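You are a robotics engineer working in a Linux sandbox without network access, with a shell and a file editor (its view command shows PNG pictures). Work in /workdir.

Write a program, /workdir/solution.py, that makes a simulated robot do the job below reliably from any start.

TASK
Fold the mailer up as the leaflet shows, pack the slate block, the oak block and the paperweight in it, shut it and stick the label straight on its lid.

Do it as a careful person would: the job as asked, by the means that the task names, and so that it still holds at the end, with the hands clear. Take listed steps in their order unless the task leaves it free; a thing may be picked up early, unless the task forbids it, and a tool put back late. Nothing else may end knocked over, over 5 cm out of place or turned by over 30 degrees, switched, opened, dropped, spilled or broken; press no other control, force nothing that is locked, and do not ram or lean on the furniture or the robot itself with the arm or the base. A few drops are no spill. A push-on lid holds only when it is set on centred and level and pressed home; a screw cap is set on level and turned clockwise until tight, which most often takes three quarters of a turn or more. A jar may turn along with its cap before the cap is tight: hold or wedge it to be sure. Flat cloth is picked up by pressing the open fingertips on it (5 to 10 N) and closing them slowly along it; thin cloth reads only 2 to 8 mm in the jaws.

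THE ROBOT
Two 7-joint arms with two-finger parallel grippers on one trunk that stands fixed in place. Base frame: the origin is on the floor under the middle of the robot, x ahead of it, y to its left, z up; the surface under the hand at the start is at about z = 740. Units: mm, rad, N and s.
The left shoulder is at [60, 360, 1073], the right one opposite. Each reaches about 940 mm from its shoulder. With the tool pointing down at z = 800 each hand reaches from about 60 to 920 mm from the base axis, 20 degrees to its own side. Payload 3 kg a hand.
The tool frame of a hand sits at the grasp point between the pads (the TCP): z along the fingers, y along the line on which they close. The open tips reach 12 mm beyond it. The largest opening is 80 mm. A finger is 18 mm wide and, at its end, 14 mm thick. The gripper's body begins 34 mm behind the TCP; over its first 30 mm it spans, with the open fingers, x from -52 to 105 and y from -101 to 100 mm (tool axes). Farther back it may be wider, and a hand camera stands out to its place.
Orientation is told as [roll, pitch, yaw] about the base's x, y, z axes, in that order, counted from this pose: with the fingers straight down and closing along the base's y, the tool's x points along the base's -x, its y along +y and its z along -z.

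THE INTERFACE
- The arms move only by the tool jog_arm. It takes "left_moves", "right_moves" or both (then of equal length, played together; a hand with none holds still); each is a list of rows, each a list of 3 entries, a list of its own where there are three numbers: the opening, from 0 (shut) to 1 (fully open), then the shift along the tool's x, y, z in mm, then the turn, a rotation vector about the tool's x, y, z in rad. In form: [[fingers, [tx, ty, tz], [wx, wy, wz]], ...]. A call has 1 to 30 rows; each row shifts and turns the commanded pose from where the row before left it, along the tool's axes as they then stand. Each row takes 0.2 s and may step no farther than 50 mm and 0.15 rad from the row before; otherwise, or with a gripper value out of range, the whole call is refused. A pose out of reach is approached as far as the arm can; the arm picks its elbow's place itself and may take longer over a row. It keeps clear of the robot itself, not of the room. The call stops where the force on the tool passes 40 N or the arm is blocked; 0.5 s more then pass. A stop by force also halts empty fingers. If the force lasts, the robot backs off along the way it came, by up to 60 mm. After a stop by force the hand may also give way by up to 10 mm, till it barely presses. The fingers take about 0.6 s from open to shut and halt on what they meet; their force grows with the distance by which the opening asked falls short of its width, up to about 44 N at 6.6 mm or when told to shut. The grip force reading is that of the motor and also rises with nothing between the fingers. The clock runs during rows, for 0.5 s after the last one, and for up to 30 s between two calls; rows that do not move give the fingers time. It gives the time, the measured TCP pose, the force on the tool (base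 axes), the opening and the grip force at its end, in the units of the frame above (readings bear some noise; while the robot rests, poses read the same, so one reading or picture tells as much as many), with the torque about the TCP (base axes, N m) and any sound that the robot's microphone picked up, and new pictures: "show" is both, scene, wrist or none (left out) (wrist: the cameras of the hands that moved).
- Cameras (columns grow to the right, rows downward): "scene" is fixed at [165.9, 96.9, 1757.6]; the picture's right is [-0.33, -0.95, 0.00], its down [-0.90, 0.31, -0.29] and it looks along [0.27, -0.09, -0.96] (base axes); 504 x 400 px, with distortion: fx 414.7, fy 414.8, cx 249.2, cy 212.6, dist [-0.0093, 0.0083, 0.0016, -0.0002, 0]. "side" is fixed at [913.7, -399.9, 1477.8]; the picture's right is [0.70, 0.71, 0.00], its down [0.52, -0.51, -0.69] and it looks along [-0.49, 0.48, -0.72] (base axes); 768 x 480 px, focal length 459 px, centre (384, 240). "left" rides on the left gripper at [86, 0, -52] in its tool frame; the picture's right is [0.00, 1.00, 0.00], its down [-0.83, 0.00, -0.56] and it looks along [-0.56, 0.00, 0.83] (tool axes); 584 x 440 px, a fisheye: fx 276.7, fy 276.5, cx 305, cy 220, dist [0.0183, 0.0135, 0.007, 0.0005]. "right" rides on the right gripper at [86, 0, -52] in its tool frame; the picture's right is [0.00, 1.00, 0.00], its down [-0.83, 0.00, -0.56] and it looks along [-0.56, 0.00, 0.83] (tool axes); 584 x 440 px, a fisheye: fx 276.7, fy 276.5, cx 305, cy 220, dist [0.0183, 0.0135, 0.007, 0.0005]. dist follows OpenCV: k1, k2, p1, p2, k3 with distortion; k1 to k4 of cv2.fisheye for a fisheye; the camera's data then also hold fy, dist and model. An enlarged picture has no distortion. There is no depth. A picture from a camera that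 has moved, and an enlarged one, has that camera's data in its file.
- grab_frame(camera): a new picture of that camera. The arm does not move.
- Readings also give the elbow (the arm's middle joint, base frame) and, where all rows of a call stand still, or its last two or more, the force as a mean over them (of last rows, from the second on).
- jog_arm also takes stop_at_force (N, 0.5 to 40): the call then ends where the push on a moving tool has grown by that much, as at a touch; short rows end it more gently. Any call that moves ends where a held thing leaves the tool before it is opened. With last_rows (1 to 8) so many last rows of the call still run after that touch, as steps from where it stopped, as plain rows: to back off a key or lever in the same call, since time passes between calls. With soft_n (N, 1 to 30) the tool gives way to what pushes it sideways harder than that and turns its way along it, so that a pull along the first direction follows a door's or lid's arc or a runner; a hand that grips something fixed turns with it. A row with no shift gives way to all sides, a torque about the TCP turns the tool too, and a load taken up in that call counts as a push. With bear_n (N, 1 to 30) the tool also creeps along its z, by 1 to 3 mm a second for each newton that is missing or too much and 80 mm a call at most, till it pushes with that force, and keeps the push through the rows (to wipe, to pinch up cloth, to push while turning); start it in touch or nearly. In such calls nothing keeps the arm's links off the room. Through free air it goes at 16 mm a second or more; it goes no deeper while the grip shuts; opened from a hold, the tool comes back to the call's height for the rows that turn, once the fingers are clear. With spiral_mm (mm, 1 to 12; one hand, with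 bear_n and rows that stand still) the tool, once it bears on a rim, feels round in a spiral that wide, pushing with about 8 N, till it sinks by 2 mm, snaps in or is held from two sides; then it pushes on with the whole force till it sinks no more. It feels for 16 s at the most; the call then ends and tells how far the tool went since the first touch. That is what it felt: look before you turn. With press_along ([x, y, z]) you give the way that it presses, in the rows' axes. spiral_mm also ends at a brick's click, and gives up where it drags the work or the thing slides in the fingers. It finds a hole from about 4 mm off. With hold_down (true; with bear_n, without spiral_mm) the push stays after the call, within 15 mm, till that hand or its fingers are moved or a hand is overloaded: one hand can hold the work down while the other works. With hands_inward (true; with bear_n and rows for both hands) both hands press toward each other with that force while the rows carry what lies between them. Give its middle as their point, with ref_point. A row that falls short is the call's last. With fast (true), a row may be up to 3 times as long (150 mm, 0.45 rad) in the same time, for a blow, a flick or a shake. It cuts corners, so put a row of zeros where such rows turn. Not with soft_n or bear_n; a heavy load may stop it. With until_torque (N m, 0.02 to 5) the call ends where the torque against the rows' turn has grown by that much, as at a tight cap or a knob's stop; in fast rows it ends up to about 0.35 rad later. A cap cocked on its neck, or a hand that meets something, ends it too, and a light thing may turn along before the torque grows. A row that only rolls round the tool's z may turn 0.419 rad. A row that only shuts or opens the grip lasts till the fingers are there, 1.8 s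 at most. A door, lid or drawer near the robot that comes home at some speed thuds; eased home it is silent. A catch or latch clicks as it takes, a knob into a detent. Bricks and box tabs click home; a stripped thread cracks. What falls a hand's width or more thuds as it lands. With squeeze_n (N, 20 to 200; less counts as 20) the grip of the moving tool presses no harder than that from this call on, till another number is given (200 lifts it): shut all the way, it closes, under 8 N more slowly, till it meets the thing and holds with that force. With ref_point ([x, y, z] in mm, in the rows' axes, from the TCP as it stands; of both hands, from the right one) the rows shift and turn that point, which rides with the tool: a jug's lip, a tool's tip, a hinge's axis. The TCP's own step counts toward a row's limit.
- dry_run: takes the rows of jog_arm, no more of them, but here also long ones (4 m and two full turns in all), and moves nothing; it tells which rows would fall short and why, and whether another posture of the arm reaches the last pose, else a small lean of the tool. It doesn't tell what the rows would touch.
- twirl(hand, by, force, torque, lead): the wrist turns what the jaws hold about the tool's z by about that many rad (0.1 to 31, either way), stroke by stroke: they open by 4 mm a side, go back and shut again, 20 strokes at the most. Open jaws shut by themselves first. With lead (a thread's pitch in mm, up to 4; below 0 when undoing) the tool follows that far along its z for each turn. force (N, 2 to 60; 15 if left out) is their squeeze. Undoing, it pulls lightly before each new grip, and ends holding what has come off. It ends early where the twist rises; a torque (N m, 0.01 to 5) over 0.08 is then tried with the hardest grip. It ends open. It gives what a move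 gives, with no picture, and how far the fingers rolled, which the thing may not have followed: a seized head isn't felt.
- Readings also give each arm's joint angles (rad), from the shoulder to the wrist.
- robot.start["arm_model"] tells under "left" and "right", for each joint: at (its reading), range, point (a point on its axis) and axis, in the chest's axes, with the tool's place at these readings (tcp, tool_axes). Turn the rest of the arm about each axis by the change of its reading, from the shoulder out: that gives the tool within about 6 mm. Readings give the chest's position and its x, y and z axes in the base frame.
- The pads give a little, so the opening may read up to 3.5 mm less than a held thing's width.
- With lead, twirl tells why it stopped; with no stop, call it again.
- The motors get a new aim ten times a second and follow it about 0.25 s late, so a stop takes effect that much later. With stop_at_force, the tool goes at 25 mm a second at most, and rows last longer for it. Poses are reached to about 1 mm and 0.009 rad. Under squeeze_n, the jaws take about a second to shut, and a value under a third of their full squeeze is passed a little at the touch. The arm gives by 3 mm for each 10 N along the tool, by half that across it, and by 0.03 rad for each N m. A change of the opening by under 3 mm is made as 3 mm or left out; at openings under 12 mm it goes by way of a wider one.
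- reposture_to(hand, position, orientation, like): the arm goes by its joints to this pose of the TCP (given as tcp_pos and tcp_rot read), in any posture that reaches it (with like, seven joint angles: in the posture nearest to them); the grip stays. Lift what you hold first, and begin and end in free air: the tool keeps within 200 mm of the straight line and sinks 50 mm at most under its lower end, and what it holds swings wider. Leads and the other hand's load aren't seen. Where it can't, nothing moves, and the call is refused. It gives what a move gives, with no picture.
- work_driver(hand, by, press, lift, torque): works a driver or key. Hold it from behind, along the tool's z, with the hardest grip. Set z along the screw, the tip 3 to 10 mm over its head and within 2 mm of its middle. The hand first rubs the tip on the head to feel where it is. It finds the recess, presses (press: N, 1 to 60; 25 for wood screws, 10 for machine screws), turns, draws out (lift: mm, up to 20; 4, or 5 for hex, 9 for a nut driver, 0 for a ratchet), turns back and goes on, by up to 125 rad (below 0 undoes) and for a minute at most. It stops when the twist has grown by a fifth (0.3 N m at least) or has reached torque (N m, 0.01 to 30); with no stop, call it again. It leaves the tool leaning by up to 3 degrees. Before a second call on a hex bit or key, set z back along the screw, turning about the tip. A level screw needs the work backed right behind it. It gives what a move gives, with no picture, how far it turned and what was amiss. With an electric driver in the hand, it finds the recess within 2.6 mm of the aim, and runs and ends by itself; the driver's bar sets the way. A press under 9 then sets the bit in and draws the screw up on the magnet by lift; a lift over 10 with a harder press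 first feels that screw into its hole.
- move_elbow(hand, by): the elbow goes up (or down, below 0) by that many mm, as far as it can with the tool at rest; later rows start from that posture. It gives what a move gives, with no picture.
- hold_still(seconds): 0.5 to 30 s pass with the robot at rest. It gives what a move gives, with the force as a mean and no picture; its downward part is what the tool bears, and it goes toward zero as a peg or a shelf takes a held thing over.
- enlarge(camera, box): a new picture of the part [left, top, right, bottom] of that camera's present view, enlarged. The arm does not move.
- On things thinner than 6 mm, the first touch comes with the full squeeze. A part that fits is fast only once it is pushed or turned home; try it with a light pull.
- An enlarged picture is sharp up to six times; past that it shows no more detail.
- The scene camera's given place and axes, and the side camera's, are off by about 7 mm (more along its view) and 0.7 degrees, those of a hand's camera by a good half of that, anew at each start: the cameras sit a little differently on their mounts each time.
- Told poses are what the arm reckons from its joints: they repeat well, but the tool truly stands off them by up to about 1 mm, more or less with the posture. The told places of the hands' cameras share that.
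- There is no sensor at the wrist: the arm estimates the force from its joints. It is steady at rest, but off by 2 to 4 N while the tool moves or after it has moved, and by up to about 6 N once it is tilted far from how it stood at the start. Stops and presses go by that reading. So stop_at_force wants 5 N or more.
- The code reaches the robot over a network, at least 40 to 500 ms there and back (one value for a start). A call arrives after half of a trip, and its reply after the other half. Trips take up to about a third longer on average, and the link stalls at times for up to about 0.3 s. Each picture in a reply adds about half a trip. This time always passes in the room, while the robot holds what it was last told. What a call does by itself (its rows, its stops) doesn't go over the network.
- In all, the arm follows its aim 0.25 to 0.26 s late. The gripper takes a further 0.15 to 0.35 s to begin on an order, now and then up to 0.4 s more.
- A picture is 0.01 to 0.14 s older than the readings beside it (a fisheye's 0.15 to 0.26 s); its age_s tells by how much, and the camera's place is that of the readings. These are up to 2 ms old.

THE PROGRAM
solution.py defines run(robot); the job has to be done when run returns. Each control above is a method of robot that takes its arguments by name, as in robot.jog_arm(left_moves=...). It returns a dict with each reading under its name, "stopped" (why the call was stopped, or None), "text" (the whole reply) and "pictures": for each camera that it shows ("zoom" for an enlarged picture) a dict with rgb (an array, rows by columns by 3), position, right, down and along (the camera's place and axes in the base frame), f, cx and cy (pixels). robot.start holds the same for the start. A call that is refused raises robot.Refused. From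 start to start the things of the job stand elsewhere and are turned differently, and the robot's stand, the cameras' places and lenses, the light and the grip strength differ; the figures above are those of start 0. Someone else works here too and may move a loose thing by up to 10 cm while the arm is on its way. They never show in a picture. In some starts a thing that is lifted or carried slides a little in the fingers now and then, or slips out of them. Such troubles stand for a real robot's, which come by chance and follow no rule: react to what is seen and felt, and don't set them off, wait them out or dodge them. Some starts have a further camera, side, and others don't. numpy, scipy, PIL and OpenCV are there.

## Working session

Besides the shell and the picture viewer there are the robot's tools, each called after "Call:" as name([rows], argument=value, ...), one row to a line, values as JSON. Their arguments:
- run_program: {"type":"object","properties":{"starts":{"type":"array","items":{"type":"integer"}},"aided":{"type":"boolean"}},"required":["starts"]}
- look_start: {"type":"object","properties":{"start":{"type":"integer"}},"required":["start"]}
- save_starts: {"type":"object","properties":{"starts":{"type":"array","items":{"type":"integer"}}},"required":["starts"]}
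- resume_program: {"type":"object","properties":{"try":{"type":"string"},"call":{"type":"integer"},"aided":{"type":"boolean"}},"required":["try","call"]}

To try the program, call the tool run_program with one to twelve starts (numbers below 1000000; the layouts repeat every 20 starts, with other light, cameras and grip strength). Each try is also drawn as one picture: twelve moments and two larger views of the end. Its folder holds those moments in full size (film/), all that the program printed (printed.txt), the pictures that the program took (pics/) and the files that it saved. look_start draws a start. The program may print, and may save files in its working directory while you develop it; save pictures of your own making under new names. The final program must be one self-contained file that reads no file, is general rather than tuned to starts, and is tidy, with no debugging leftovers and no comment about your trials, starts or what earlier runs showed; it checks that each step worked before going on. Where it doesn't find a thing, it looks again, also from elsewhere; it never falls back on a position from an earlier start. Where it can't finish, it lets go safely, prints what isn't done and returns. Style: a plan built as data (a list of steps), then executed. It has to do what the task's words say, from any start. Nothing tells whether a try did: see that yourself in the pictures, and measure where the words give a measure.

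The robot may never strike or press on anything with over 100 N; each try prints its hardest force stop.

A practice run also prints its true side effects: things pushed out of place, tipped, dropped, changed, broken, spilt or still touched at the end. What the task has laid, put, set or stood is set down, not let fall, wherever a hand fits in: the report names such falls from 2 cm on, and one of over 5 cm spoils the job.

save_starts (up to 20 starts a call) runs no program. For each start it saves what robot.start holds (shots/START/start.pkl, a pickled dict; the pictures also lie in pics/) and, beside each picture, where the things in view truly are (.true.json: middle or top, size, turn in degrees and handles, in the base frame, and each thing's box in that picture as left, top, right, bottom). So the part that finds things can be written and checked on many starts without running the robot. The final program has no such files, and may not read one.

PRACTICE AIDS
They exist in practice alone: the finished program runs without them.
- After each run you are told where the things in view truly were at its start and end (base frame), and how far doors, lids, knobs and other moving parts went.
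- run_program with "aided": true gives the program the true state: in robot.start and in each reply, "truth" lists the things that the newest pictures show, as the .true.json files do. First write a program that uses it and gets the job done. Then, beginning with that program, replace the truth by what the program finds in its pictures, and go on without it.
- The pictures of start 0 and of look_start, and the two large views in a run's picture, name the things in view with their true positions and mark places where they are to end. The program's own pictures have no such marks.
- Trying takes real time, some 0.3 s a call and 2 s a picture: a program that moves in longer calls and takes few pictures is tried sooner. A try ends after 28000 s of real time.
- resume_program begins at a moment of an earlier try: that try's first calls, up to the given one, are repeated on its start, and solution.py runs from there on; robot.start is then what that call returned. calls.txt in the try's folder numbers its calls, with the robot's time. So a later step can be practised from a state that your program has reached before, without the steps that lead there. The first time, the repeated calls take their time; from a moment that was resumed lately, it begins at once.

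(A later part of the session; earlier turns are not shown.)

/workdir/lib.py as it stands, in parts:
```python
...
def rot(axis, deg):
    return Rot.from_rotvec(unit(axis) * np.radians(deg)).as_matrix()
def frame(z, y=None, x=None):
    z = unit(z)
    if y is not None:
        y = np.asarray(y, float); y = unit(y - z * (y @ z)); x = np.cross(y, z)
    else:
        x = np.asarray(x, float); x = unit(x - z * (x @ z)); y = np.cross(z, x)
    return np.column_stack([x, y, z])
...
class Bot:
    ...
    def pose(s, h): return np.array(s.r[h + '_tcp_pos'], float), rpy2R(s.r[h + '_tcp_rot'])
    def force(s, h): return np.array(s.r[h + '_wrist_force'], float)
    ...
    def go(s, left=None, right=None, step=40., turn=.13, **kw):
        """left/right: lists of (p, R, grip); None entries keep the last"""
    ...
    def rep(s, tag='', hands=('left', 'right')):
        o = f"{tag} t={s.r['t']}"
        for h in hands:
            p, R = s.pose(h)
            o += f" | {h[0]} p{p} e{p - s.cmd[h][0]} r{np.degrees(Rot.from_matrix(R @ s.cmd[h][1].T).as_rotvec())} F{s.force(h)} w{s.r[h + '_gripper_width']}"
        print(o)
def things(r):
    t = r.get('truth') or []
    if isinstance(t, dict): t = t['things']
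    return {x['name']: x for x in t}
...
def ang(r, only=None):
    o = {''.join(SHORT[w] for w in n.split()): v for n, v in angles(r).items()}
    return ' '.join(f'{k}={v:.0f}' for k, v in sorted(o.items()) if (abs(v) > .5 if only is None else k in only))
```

View /workdir/tmp/a.png

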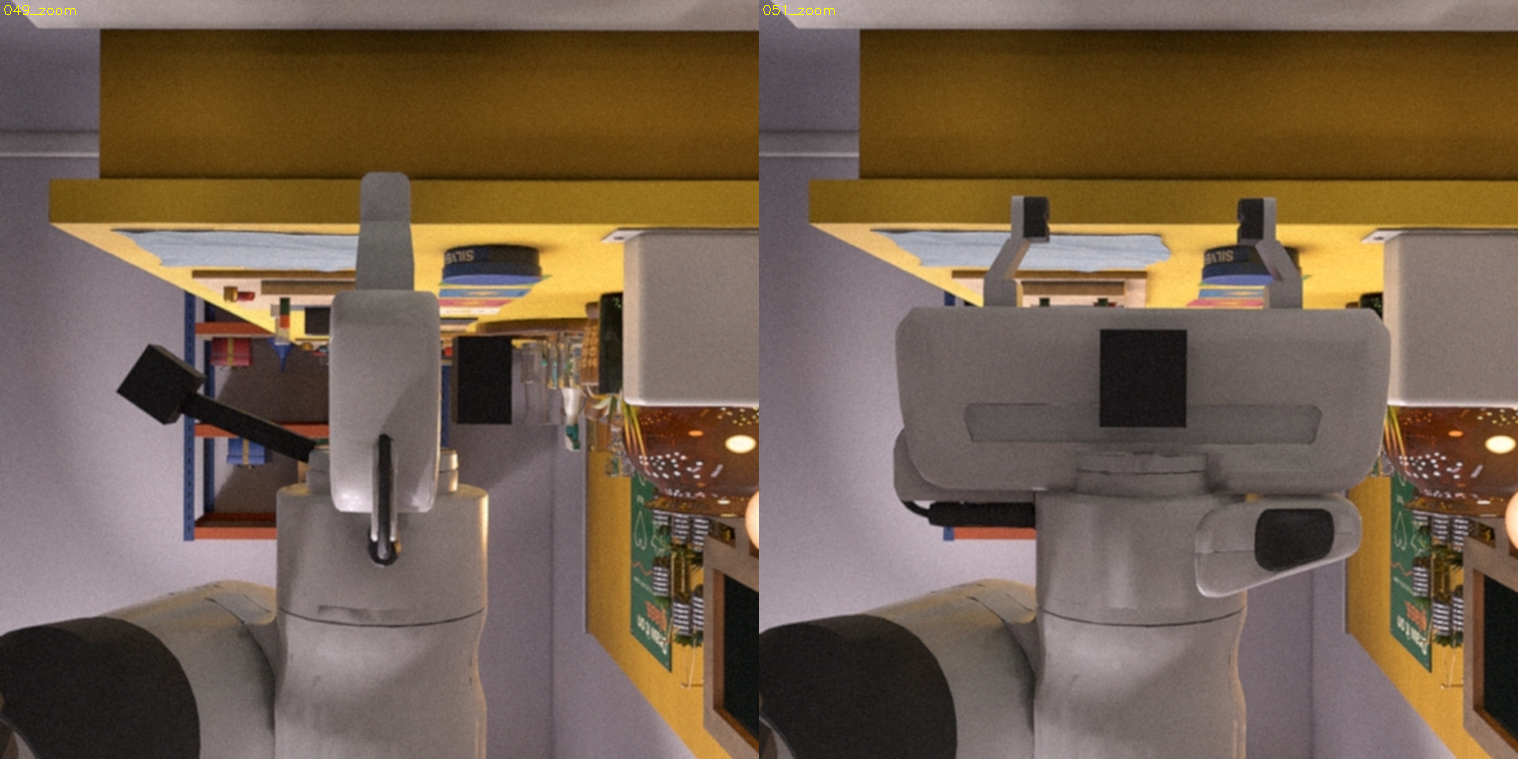

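```bash
cd /workdir; ls; cat lib.py; cat exp.sh; cat tmp/e10.py
```

```text
exp.sh
lib.py
pics
runs
shots
solution.py
start0
tmp
import numpy as np, cv2, json, pickle
from scipy.spatial.transform import Rotation as Rot
np.set_printoptions(precision=1, suppress=True, linewidth=200)
R0 = np.diag([-1., 1., -1.])
def unit(v):
    v = np.asarray(v, float); return v / np.linalg.norm(v)
def rot(axis, deg):
    return Rot.from_rotvec(unit(axis) * np.radians(deg)).as_matrix()
def frame(z, y=None, x=None):
    z = unit(z)
    if y is not None:
        y = np.asarray(y, float); y = unit(y - z * (y @ z)); x = np.cross(y, z)
    else:
        x = np.asarray(x, float); x = unit(x - z * (x @ z)); y = np.cross(z, x)
    return np.column_stack([x, y, z])
def rpy2R(r): return Rot.from_euler('xyz', r).as_matrix() @ R0
def R2rpy(R): return Rot.from_matrix(R @ R0).as_euler('xyz')
class Bot:
    def __init__(s, robot):
        s.robot = robot; s.r = robot.start; s.cmd = {}; s.grip = {}
        for h in ('left', 'right'):
            s.sync(h); s.grip[h] = min(1., s.r[h + '_gripper_width'] / 79.9)
            if s.grip[h] < .03: s.grip[h] = 0.
    def pose(s, h): return np.array(s.r[h + '_tcp_pos'], float), rpy2R(s.r[h + '_tcp_rot'])
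    def force(s, h): return np.array(s.r[h + '_wrist_force'], float)
    def sync(s, h): s.cmd[h] = s.pose(h)
    def go(s, left=None, right=None, step=40., turn=.13, **kw):
        """left/right: lists of (p, R, grip); None entries keep the last"""
        W = {h: w for h, w in (('left', left), ('right', right)) if w is not None}
        W = {h: (w if isinstance(w, list) else [w]) for h, w in W.items()}
        n = max(len(w) for w in W.values())
        rows = {h: [] for h in W}; poses = {h: [] for h in W}
        cur = {h: (*s.cmd[h], s.grip[h]) for h in W}
        for i in range(n):
            tg = {}; k = 1
            for h, w in W.items():
                t = w[min(i, len(w) - 1)]
                t = tuple(cur[h][j] if j >= len(t) or t[j] is None else t[j] for j in range(3))
                tg[h] = (np.asarray(t[0], float), t[1], t[2])
                k = max(k, int(np.ceil(np.linalg.norm(tg[h][0] - cur[h][0]) / step - 1e-6)), int(np.ceil(Rot.from_matrix(cur[h][1].T @ t[1]).magnitude() / turn - 1e-6)))
            for h in W:
                p0, Ra, g0 = cur[h]; p1, Rb, g1 = tg[h]
                w = Rot.from_matrix(Ra.T @ Rb).as_rotvec() / k; Rw = Rot.from_rotvec(w).as_matrix(); R = Ra
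                for j in range(k):
                    rows[h].append([float(g1), (R.T @ (p1 - p0) / k).tolist(), w.tolist()]); R = R @ Rw
                    poses[h].append((p0 + (p1 - p0) * (j + 1) / k, R, g1))
                cur[h] = tg[h]
        N = len(next(iter(rows.values())))
        show = kw.pop('show', None)
        for a in range(0, N, 30):
            b = min(N, a + 30)
            k2 = dict(kw)
            if show and b == N: k2['show'] = show
            s.r = s.robot.jog_arm(**{h + '_moves': rows[h][a:b] for h in W}, **k2)
            for h in W:
                s.cmd[h] = poses[h][b - 1][:2]; s.grip[h] = poses[h][b - 1][2]
            notes = [l for l in s.r['text'].split('\n') if not l.startswith(('t:', 'left_', 'right_', 'chest', 'stopped in', 'left joints', 'right joints', 'truth', 'picture', 'stops so far')) and l.strip()]
            if notes: print('NOTE', ' / '.join(notes)[:300])
            if s.r['stopped']:
                'as much as was asked' in s.r['stopped'] or print('STOP', s.r['stopped'][:200])
                for h in W: s.sync(h)
                break
        return s.r
    def rep(s, tag='', hands=('left', 'right')):
        o = f"{tag} t={s.r['t']}"
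        for h in hands:
            p, R = s.pose(h)
            o += f" | {h[0]} p{p} e{p - s.cmd[h][0]} r{np.degrees(Rot.from_matrix(R @ s.cmd[h][1].T).as_rotvec())} F{s.force(h)} w{s.r[h + '_gripper_width']}"
        print(o)
def things(r):
    t = r.get('truth') or []
    if isinstance(t, dict): t = t['things']
    return {x['name']: x for x in t}
def angles(r):
    return {n.replace('mailer ', ''): x['now'] for n, x in things(r).items() if 'now' in x}

SHORT = {'left':'l','right':'r','front':'F','back':'B','wall':'','ear':'e','outer':'O','inner':'I','top':'T','lid':'L','wing':'w','tuck':'K','flap':''}
def ang(r, only=None):
    o = {''.join(SHORT[w] for w in n.split()): v for n, v in angles(r).items()}
    return ' '.join(f'{k}={v:.0f}' for k, v in sorted(o.items()) if (abs(v) > .5 if only is None else k in only))
#!/bin/bash
# builds solution.py from lib.py + experiment
cat /workdir/lib.py "$@" > /workdir/solution.py
def run(robot):
    b = Bot(robot); T = things(robot.start)
    m = T['mailer']; c = np.array(m['centre']); c[2] = 740; Rm = rot([0,0,1], m['yaw'])
    W = lambda *p: c + Rm @ np.array(p, float)
    RL = Rm @ frame([0, -np.sin(.6), -np.cos(.6)], x=[0, 1, 0])
    def pad(y, z, lean=0, g=25):
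        R = rot([1, 0, 0], lean) @ rot([0, 0, 1], g) @ frame([0, 0, -1], x=[0, -1, 0])
        s = -np.sign(R[0, 1])
        return W(*(np.array([78, y, z]) - R @ [-8.5, 40 * s, 12])), Rm @ R, 1.
    b.go(left=(W(30, 30, 120), RL, 1.), right=pad(-130, 100))
    b.go(left=(W(30, 30, 19), RL, 1.), right=pad(-126, 8))
    b.go(left=(W(30, 30, 10), RL, 1.), stop_at_force=5, step=2)
    b.go(left=[(None,)] * 5, bear_n=12, hold_down=True); b.rep('hold')
    b.go(right=pad(-126, -5), stop_at_force=5, step=2)
    z = b.pose('right')[0][2] - 752
    b.go(right=pad(-126, z + .3))
    b.go(right=pad(-110, z + .3), stop_at_force=5, step=2)
    e = (Rm.T @ (b.pose('right')[0] - pad(0, 0)[0]))[1]; print('edge', e, z)
    def log(t): print(t, 'R', b.force('right'), b.pose('right')[0] - b.cmd['right'][0], ang(b.r), things(b.r)['mailer']['tilt'])
    b.go(right=pad(e + 3, z + .3), show='wrist'); log('pre')
    def P(a, pre=3):
        a_ = np.radians(a); r = 67 - np.interp(a, [0, 25, 60, 90], [pre, pre, 3, 3]); y = e + 67 - r * np.cos(a_); zz = z + .3 + 66 * np.sin(a_) + np.interp(a, [0, 30, 90], [0, -1, -12])
        if a > 90: y = e + 67 - 56 * np.cos(a_); zz = z + 2 + 56 * np.sin(a_) + (a - 90) / 30
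        return pad(y, zz, max(0, a - 90) * .2, np.interp(a, [45, 90], [25, 0]))
    def log(a):
        f = things(b.r)['mailer front wall']['now']; q = Rm.T @ (b.pose('right')[0] - pad(0, 0)[0]); F = -Rm.T @ b.force('right'); t = np.radians(f)
        print(a, f, 'finger', q, 'F', F, 'Ft', round(F[1] * np.sin(t) + F[2] * np.cos(t), 1), b.force('left'))
    b.go(left=(b.cmd['left'][0] + [0, 0, -6],), step=1); b.rep('deeper')
    b.go(right=P(0, 12), step=1.5); log('pre')
    b.go(right=[P(a, 12) for a in (8, 16, 22, 28)], step=3); log(28)
    b.go(right=[P(22, 10), P(16, 8), P(10, 3), P(10, -8)], step=3); log('rest')
    def ramp(a, lean=20):
        # tip corner 10 mm below the edge, on the outer face
        t = np.radians(a); u = np.array([0, -np.cos(t), np.sin(t)]); n = np.array([0, -np.sin(t), -np.cos(t)])
        R = rot([1, 0, 0], lean) @ frame([0, 0, -1], x=[0, -1, 0])
        h = np.array([20, e + 67, 1.5])
        if a + lean < 90:
            tip = h + 67 * u + 1.5 * n + R[:, 2] * min(12, (67 * np.sin(t) - 18 * np.sin(np.radians(lean)) - 1))
        else: tip = h + 55 * u + 1.5 * n
        return W(*(tip - R @ [-9, 0, 12])), Rm @ R, 0.
    p = ramp(8, 15)
    b.go(right=[(b.cmd['right'][0] + [0, -20, 30],), (p[0] + [0, -15, 30], p[1], 0.), (p[0] + [0, -15, 0],)], step=8)
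    b.go(right=p, step=2)
    def log(a):
        f = things(b.r)['mailer front wall']['now']; F = -Rm.T @ b.force('right'); t = np.radians(f)
        print(a, f, 'F', F, 'Ft', round(F[1] * np.sin(t) + F[2] * np.cos(t), 1))
    last = 8
    for a in (20, 45, 10, 60, 15, 90, 75, 60, 45, 20, 120, 90, 60, 30, 140, 100, 50):
        b.go(right=[ramp(x, 15) for x in np.linspace(last, a, 2 + abs(a - last) // 5)[1:]], step=10); log(a); last = a
        if a == 45 and 'F' not in ang(b.r): return
    b.r = robot.hold_still(seconds=20); log('wait')
    b.go(right=(b.cmd['right'][0] + [0, -50, 80],), left=(b.cmd['left'][0] + [0, 20, 80],), step=10)
    def campose(pos, R): return np.array(pos) - R @ np.array([86,0,-52.]), R, 1.
    for yaw in (0, 90):
        Rc = frame([0, -1, -.68], x=[0, 0, -1]); 
        Rc = rot([0, 0, 1], -90) @ rot([0, 1, 0], -56) @ R0
        b.go(right=([520, -150, 900], rot([0, 0, 1], yaw) @ R0, 1.), left=campose([520, 260, 970], Rc), show='wrist')
        robot.enlarge(camera='left', box=[205, 130, 405, 310])
```

```bash
cd /workdir; ls shots/8 shots/8/pics; cat shots/8/pics/*scene.true.json | head -c 6000; cat tmp/m.py
```

```text
shots/8:
pics
start.pkl

shots/8/pics:
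000_left.json
000_left.png
000_left.true.json
000_right.json
000_right.png
000_right.true.json
000_scene.json
000_scene.png
000_scene.true.json
000_side.json
000_side.png
000_side.true.json
{"time_s": 0.0, "things": [{"name": "mailer", "centre": [555.0, 78.0, 741.0], "size": [186.0, 103.0, 3.0], "yaw": -90.0, "tilt": 0, "foot_top_z": [740.0, 743.0], "box": [182, 186, 228, 244]}, {"name": "slate block", "centre": [777.0, -94.0, 748.0], "size": [70.0, 34.0, 16.0], "yaw": -9.0, "tilt": 0, "foot_top_z": [740.0, 756.0], "box": [281, 225, 305, 242]}, {"name": "mailer inside", "top": [559.0, 78.0, 743.0], "size": [142.0, 76.0], "yaw": -90.0}, {"name": "oak block", "centre": [777.0, -162.0, 748.0], "size": [56.0, 44.0, 16.0], "yaw": 4.0, "tilt": 0, "foot_top_z": [740.0, 756.0], "box": [292, 242, 315, 263]}, {"name": "paperweight", "centre": [607.0, -241.0, 749.0], "size": [52.0, 40.0, 18.0], "yaw": -11.0, "tilt": 0, "foot_top_z": [740.0, 758.0], "box": [270, 291, 277, 307]}, {"name": "label", "centre": [692.0, 383.0, 815.0], "size": [60.0, 85.0, 0.0], "yaw": -107.0, "tilt": 0, "foot_top_z": [814.0, 816.0], "box": [191, 105, 219, 124]}, {"name": "mailer left front ear", "centre": [473.0, 191.0, 741.0], "handles": [[476.0, 208.0, 741.0]], "moves": "turns", "axis": [1.0, -0.01, 0.0], "pivot": [470.0, 168.0, 741.0], "now": -0.0, "shut_open": [90.0, 0.0], "box": [162, 188, 182, 207]}, {"name": "mailer left outer wall", "centre": [556.0, 205.0, 741.0], "moves": "turns", "axis": [1.0, -0.01, 0.0], "pivot": [556.0, 171.0, 741.0], "now": -0.0, "shut_open": [90.0, 0.0], "box": [174, 169, 210, 199]}, {"name": "mailer left wall top", "centre": [556.0, 242.0, 741.0], "moves": "turns", "axis": [1.0, -0.01, 0.0], "pivot": [556.0, 238.0, 741.0], "now": -0.0, "shut_open": [90.0, 0.0], "box": [174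, 169, 202, 182]}, {"name": "mailer left inner wall", "centre": [557.0, 278.0, 741.0], "handles": [[557.0, 303.0, 741.0]], "moves": "turns", "axis": [1.0, -0.01, 0.0], "pivot": [556.0, 245.0, 741.0], "now": -0.0, "shut_open": [90.0, 0.0], "box": [168, 153, 201, 180]}, {"name": "mailer front wall", "centre": [471.0, 78.0, 741.0], "moves": "turns", "axis": [0.01, 1.0, 0.0], "pivot": [504.0, 78.0, 741.0], "now": 0.0, "shut_open": [90.0, 0.0], "box": [164, 200, 202, 254]}, {"name": "mailer left back ear", "centre": [640.0, 190.0, 741.0], "handles": [[636.0, 207.0, 741.0]], "moves": "turns", "axis": [1.0, -0.01, 0.0], "pivot": [642.0, 167.0, 741.0], "now": 0.0, "shut_open": [90.0, 0.0], "box": [207, 169, 228, 186]}, {"name": "mailer back wall", "centre": [640.0, 77.0, 741.0], "moves": "turns", "axis": [-0.01, -1.0, 0.0], "pivot": [607.0, 77.0, 741.0], "now": -0.0, "shut_open": [90.0, 0.0], "box": [211, 179, 253, 227]}, {"name": "mailer right inner wall", "centre": [554.0, -122.0, 741.0], "handles": [[554.0, -147.0, 741.0]], "moves": "turns", "axis": [-1.0, 0.01, 0.0], "pivot": [554.0, -89.0, 741.0], "now": -0.0, "shut_open": [90.0, 0.0]}, {"name": "mailer right wall top", "centre": [554.0, -86.0, 741.0], "moves": "turns", "axis": [-1.0, 0.01, 0.0], "pivot": [554.0, -83.0, 741.0], "now": -0.0, "shut_open": [90.0, 0.0]}, {"name": "mailer right outer wall", "centre": [554.0, -49.0, 741.0], "moves": "turns", "axis": [-1.0, 0.01, 0.0], "pivot": [555.0, -16.0, 741.0], "now": -0.0, "shut_open": [90.0, 0.0]}]}import sys,cv2,numpy as np,glob
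# usage: m.py cols scale files...
cols=int(sys.argv[1]); sc=float(sys.argv[2]); fs=sys.argv[3:]
I=[cv2.imread(f) for f in fs]
h=max(i.shape[0] for i in I); w=max(i.shape[1] for i in I)
O=[]
for f,i in zip(fs,I):
    o=np.zeros((h,w,3),np.uint8); o[:i.shape[0],:i.shape[1]]=i
    o=cv2.resize(o,None,fx=sc,fy=sc,interpolation=cv2.INTER_AREA if sc<1 else cv2.INTER_CUBIC)
    cv2.putText(o,f.split('/')[-1][:-4],(3,14),0,0.45,(0,255,255),1); O.append(o)
while len(O)%cols: O.append(O[0]*0)
cv2.imwrite('/workdir/tmp/a.png',np.vstack([np.hstack(O[i:i+cols]) for i in range(0,len(O),cols)]))
```

```bash
cd /workdir; python3 tmp/m.py 2 1.0 shots/8/pics/000_scene.png shots/8/pics/000_side.png shots/8/pics/000_left.png shots/8/pics/000_right.png; ls pics | head -30; ls runs; python3 - <<'E'
import json
for s in range(20):
    T={}
    import glob
    for f in glob.glob(f'shots/{s}/pics/*.true.json'):
        for t in json.load(open(f))['things']: T[t['name']]=t
    o=f'{s:2d} '
    for n in ['mailer','slate block','oak block','paperweight','label']:
        if n in T: o+=f"{n[:5]}({T[n]['centre'][0]:.0f},{T[n]['centre'][1]:.0f},{T[n]['yaw']:.0f}) "
    o+=' '.join(f"{n}({t.get('centre',t.get('top'))[0]:.0f},{t.get('centre',t.get('top'))[1]:.0f},{t.get('yaw',0):.0f})" for n,t in T.items() if not n.startswith('mailer') and n not in ['slate block','oak block','paperweight','label'])
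    print(o)
E
```

```text
002_start6
003_start18
004_start8
005_start8
006_start8
007_start16
008_start16
009_start16
010_start16
011_start16
012_start16
013_start16
014_start16
015_start16
016_start16
017_start16
018_start16
 0 maile(357,135,-65) slate(608,-68,-150) oak b(707,-151,-143) paper(514,-224,-55) label(548,406,-72) label feeder(586,419,-72)
 1 maile(612,166,177) slate(634,-288,50) oak b(725,-261,-24) paper(569,-191,28) label(641,435,-90) label feeder(681,435,-90) silver polish tin lid(655,-500,-90) silver polish tin(655,-500,-90)
 2 maile(471,0,-68) slate(669,-121,-83) oak b(579,-265,3) paper(421,-274,-80) label(689,335,-80) silver polish tin lid(655,-500,-90) silver polish tin(655,-500,-90) lamp plug(790,-460,0) polishing cloth(485,-504,0) label feeder(729,342,-80)
 3 maile(644,215,-35) slate(705,-178,-93) oak b(508,22,2) paper(458,-54,125) label(565,516,-92) label feeder(605,515,-92)
 4 maile(358,77,-74) slate(545,-211,-137) oak b(641,-278,62) paper(608,-115,-73) label(566,387,-122) label feeder(600,366,-122)
 5 maile(543,164,-99) slate(696,-118,-97) oak b(619,-36,-175) paper(474,-141,60) label(720,420,-122) silver polish tin lid(655,-450,-90) silver polish tin(655,-450,-90) lamp plug(790,-410,0) polishing cloth(485,-454,0)
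 6 maile(562,141,-55) slate(675,-180,-86) oak b(784,-316,-102) paper(612,-241,-172) label(742,436,-100) silver polish tin lid(655,-500,-90) silver polish tin(655,-500,-90) polishing cloth(485,-504,0) lamp plug(790,-460,0) label feeder(782,429,-100)
 7 maile(611,207,-100) slate(701,-182,-124) oak b(681,-299,-125) paper(767,-47,-128) label(755,388,-102) polishing cloth(585,-505,0)
 8 maile(555,78,-90) slate(777,-94,-9) oak b(777,-162,4) paper(607,-241,-11) label(692,383,-107) 
 9 maile(356,194,-97) slate(605,-1,-135) oak b(422,-135,94) paper(514,-164,42) label(448,459,-52) label feeder(480,484,-52) silver polish tin lid(505,-400,-90)
10 maile(387,94,-128) slate(683,-136,97) oak b(537,-265,153) paper(552,-171,69) label(622,342,-64) silver polish tin lid(555,-500,-90) label feeder(658,359,-64) silver polish tin(555,-500,-90)
11 maile(350,243,-115) slate(422,-46,-8) oak b(520,-85,-6) paper(509,26,-40) label(536,454,-116) label feeder(573,437,-116)
12 maile(484,141,-129) slate(701,-135,49) oak b(595,-157,-124) paper(792,-147,-95) label(695,438,-115) silver polish tin lid(655,-500,-90) silver polish tin(655,-500,-90) polishing cloth(485,-504,0) label feeder(731,421,-115)
13 maile(459,174,150) slate(719,-74,42) oak b(639,-233,38) paper(542,-130,-57) label(643,427,-67) lamp plug(740,-410,0) silver polish tin lid(605,-450,-90)
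14 maile(364,50,-78) slate(692,-154,94) oak b(603,-119,-155) paper(684,31,82) label(430,490,-124) silver polish tin lid(555,-450,-90) silver polish tin(555,-450,-90) label feeder(463,468,-124) polishing cloth(385,-454,0)
15 maile(375,118,-120) slate(679,-91,163) oak b(614,-231,-137) paper(527,-216,97) label(612,353,-58) label feeder(646,375,-58) silver polish tin lid(555,-500,-90) silver polish tin(555,-500,-90)
16 maile(525,28,-2) slate(704,-99,-112) oak b(647,-202,-29) paper(492,-184,-17) label(697,447,-111) label feeder(735,433,-111) silver polish tin lid(605,-500,-90)
17 maile(535,118,-71) slate(431,-170,-37) oak b(605,-190,-127) paper(765,-137,159) label(543,395,-82) label feeder(584,400,-82) lamp plug(740,-460,0) silver polish tin lid(605,-500,-90) silver polish tin(605,-500,-90)
18 maile(523,149,-88) slate(814,-150,-90) oak b(659,-68,-178) paper(729,-253,-1) label(647,379,-83) label feeder(687,384,-83)
19 maile(381,53,-71) slate(643,-136,156) oak b(552,-152,-166) paper(321,-218,-45) label(545,410,-78) silver polish tin lid(555,-500,-90) silver polish tin(555,-500,-90) label feeder(584,418,-78) polishing cloth(385,-504,0)
```

View /workdir/tmp/a.png

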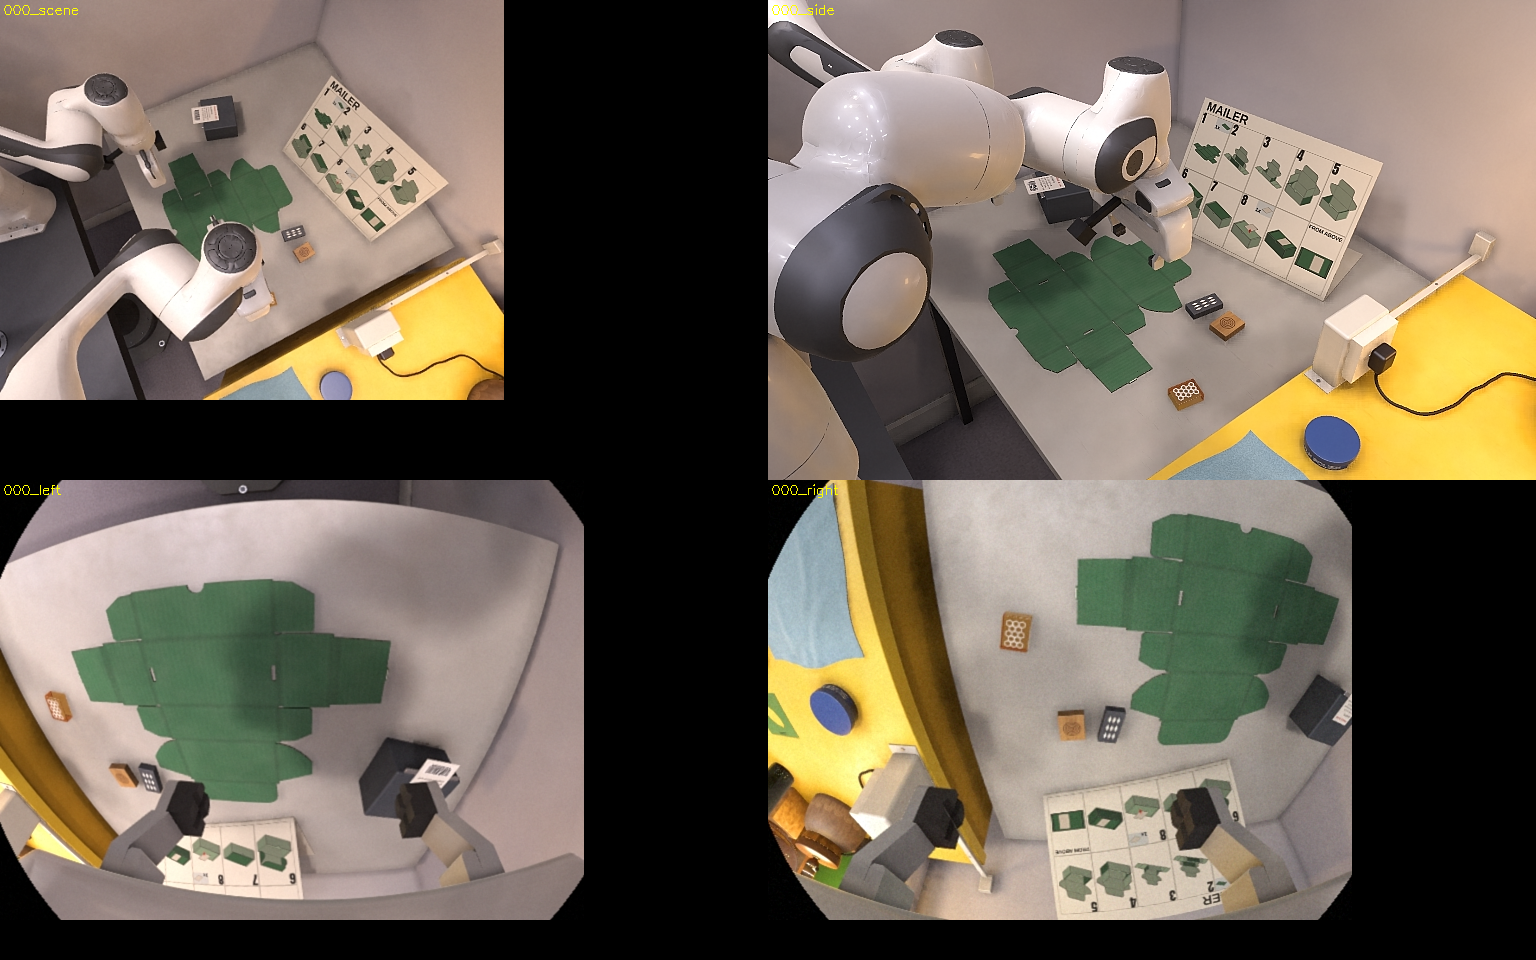

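```bash
cd /workdir; cat runs/018_start16/calls.txt | cut -c1-150 | tail -40; tail -25 runs/018_start16/printed.txt; ls runs/018_start16
```

```text
1 3.9 s jog_arm
2 5.1 s jog_arm
3 6.4 s jog_arm
4 8.1 s jog_arm
5 10.2 s jog_arm
6 11.1 s jog_arm
7 12.9 s jog_arm
8 13.8 s jog_arm
9 15.7 s jog_arm
10 17.6 s jog_arm
11 20.7 s jog_arm
12 24.2 s jog_arm
13 29.3 s jog_arm
14 31.6 s jog_arm
15 32.9 s jog_arm
16 34.7 s jog_arm
17 37.0 s jog_arm
18 39.9 s jog_arm
19 42.5 s jog_arm
20 46.5 s jog_arm
21 47.9 s jog_arm
22 49.4 s jog_arm
23 50.9 s jog_arm
24 52.8 s jog_arm
25 57.7 s jog_arm
26 59.8 s jog_arm
27 61.8 s jog_arm
28 63.9 s jog_arm
29 69.2 s jog_arm
30 71.6 s jog_arm
31 74.5 s jog_arm
32 95.2 s hold_still
33 97.8 s jog_arm
34 100.9 s jog_arm
35 101.2 s enlarge
36 104.6 s jog_arm
37 104.9 s enlarge
hold t=8.1 | l p[557.2  55.2 758.1] e[ 1.5 -1.9 -0.3] r[ 0.1 -0.  -0. ] F[-0.3  3.4 11.2] w79.9 | r p[638.5 -92.2 760.2] e[-0.2  0.6  0.2] r[-0.1  0.2 -0.3] F[ 0.6 -0.9  0.8] w79.9
edge -119.85269951482164 0.10000000000002274
pre R [-0.1 -5.2  1.1] [ 0.5 -2.8  0. ]  0
deeper t=15.7 | l p[557.4  55.2 757.9] e[ 1.7 -1.9  5.5] r[ 0.1 -0.   0.2] F[-4.8  4.7 26.5] w79.9 | r p[639.5 -86.4 752.4] e[ 0.5 -2.7  0. ] r[ 0.2  0.1 -0. ] F[ 0.9 -5.2  0.5] w79.9
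pre -0.0 finger [   2.6 -116.9    0.4] F [-4.2 17.3 -1.2] Ft -1.2 [-4.6  7.1 26.2]
28 27.5 finger [   2.7 -109.5   31.1] F [-3.7 13.  -2.5] Ft 3.8 [-4.2  7.3 26.2]
rest 9.8 finger [   0.1 -126.    12.2] F [-0.4 -0.6  0.1] Ft -0.0 [-4.   6.7 26.4]
20 14.2 F [2.4 4.2 0.1] Ft 1.1
45 39.5 F [ 4.9 11.1 -4.7] Ft 3.4
10 15.9 F [ 0.1 -1.4 -1.4] Ft -1.7
60 57.8 F [-0.2  3.9  0.2] Ft 3.4
15 26.5 F [ 0.8 -1.5 -0.6] Ft -1.2
90 88.1 F [-0.2  3.3 -0.8] Ft 3.3
75 74.4 F [-0.1  0.6  0.6] Ft 0.7
60 59.4 F [ 0.7 -0.4 -0.3] Ft -0.5
45 44.3 F [ 0.5 -0.3  0. ] Ft -0.2
20 42.9 F [ 1.5 -0.4 -0.4] Ft -0.6
120 118.8 F [ 1.1  2.3 -1.1] Ft 2.6
90 88.7 F [0.3 0.6 0.1] Ft 0.6
60 59.4 F [ 0.1 -0.5 -1.5] Ft -1.2
30 59.4 F [-0.1 -1.2 -0.4] Ft -1.2
140 137.1 F [ 2.7  3.2 -3.7] Ft 4.9
100 98.8 F [-1.   0.8  0.6] Ft 0.7
50 69.9 F [ 1.3 -0.3 -0.3] Ft -0.3
wait 69.9 F [ 1.1 -0.3 -0.3] Ft -0.3
calls.txt
film
film.png
pics
printed.txt
solution.py
```

```bash
cd /workdir; cat > tmp/e11.py <<'E'
def run(robot):
    b = Bot(robot); T = things(robot.start)
    m = T['mailer']; c = np.array(m['centre']); c[2] = 740; Rm = rot([0,0,1], m['yaw']); print(m)
    W = lambda *p: c + Rm @ np.array(p, float)
    RL = Rm @ frame([0, -np.sin(.7), -np.cos(.7)], x=[0, 1, 0])
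    b.go(left=[(W(30, 40, 50), RL, 1.), (W(0, 75, 30), RL, 1.), (W(0, 75, 19), RL, 1.)], step=15)
    b.go(left=(W(0, 75, 10), RL, 1.), stop_at_force=5, step=2)
    b.go(left=[(None,)] * 5, bear_n=12, hold_down=True); b.rep('hold')
    def ramp(a, lean=15, r=55):
        t = np.radians(a); u = np.array([0, -np.cos(t), np.sin(t)]); n = np.array([0, -np.sin(t), -np.cos(t)])
        R = rot([1, 0, 0], lean) @ frame([0, 0, -1], x=[0, -1, 0])
        h = np.array([25, -51.5, 1.5])
        tip = h + r * u + 1.5 * n
        return W(*(tip - R @ [-9, 0, 12])), Rm @ R, 0.
    def log(a):
        T = things(b.r); f = T['mailer front wall']['now']; F = -Rm.T @ b.force('right'); t = np.radians(f)
        print(a, f, 'F', F, 'Ft', round(F[1] * np.sin(t) + F[2] * np.cos(t), 1), ang(b.r), T['mailer']['centre'], T['mailer']['tilt'], 'err', b.pose('right')[0] - b.cmd['right'][0])
    last = 60
    for a in (130, 145, 155, 60, 165, 60, 170, 175, 180, 184, 120, 60):
        b.go(right=[ramp(x) for x in np.linspace(last, a, 2 + abs(a - last) // 10)[1:]], step=12 if a < 160 else 8, show='both' if a in (184,) else 'none'); log(a); last = a
    # reverse fold
    b.go(right=[(b.cmd['right'][0] + [0, -10, 60],), (W(25, -20, 110), Rm @ frame([0, 0, -1], x=[0, -1, 0])), (W(25, -20, 60),)], step=20)
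    def back(a):
        t = np.radians(a); u = np.array([0, -np.cos(t), np.sin(t)]); n = np.array([0, -np.sin(t), -np.cos(t)])
        R = frame([0, 0, -1], x=[0, -1, 0])
        return W(*(np.array([25, -51.5, 1.5]) + 52 * u - 1.5 * n - R @ [9, 0, 12])), Rm @ R, 0.
    last = 110
    for a in (80, 60, 110, 40, 110, 20, 110, 5, 110):
        b.go(right=[back(x) for x in np.linspace(last, a, 2 + abs(a - last) // 10)[1:]], step=12); log(a); last = a
E
./exp.sh tmp/e11.py
```

```text
(no output)
```

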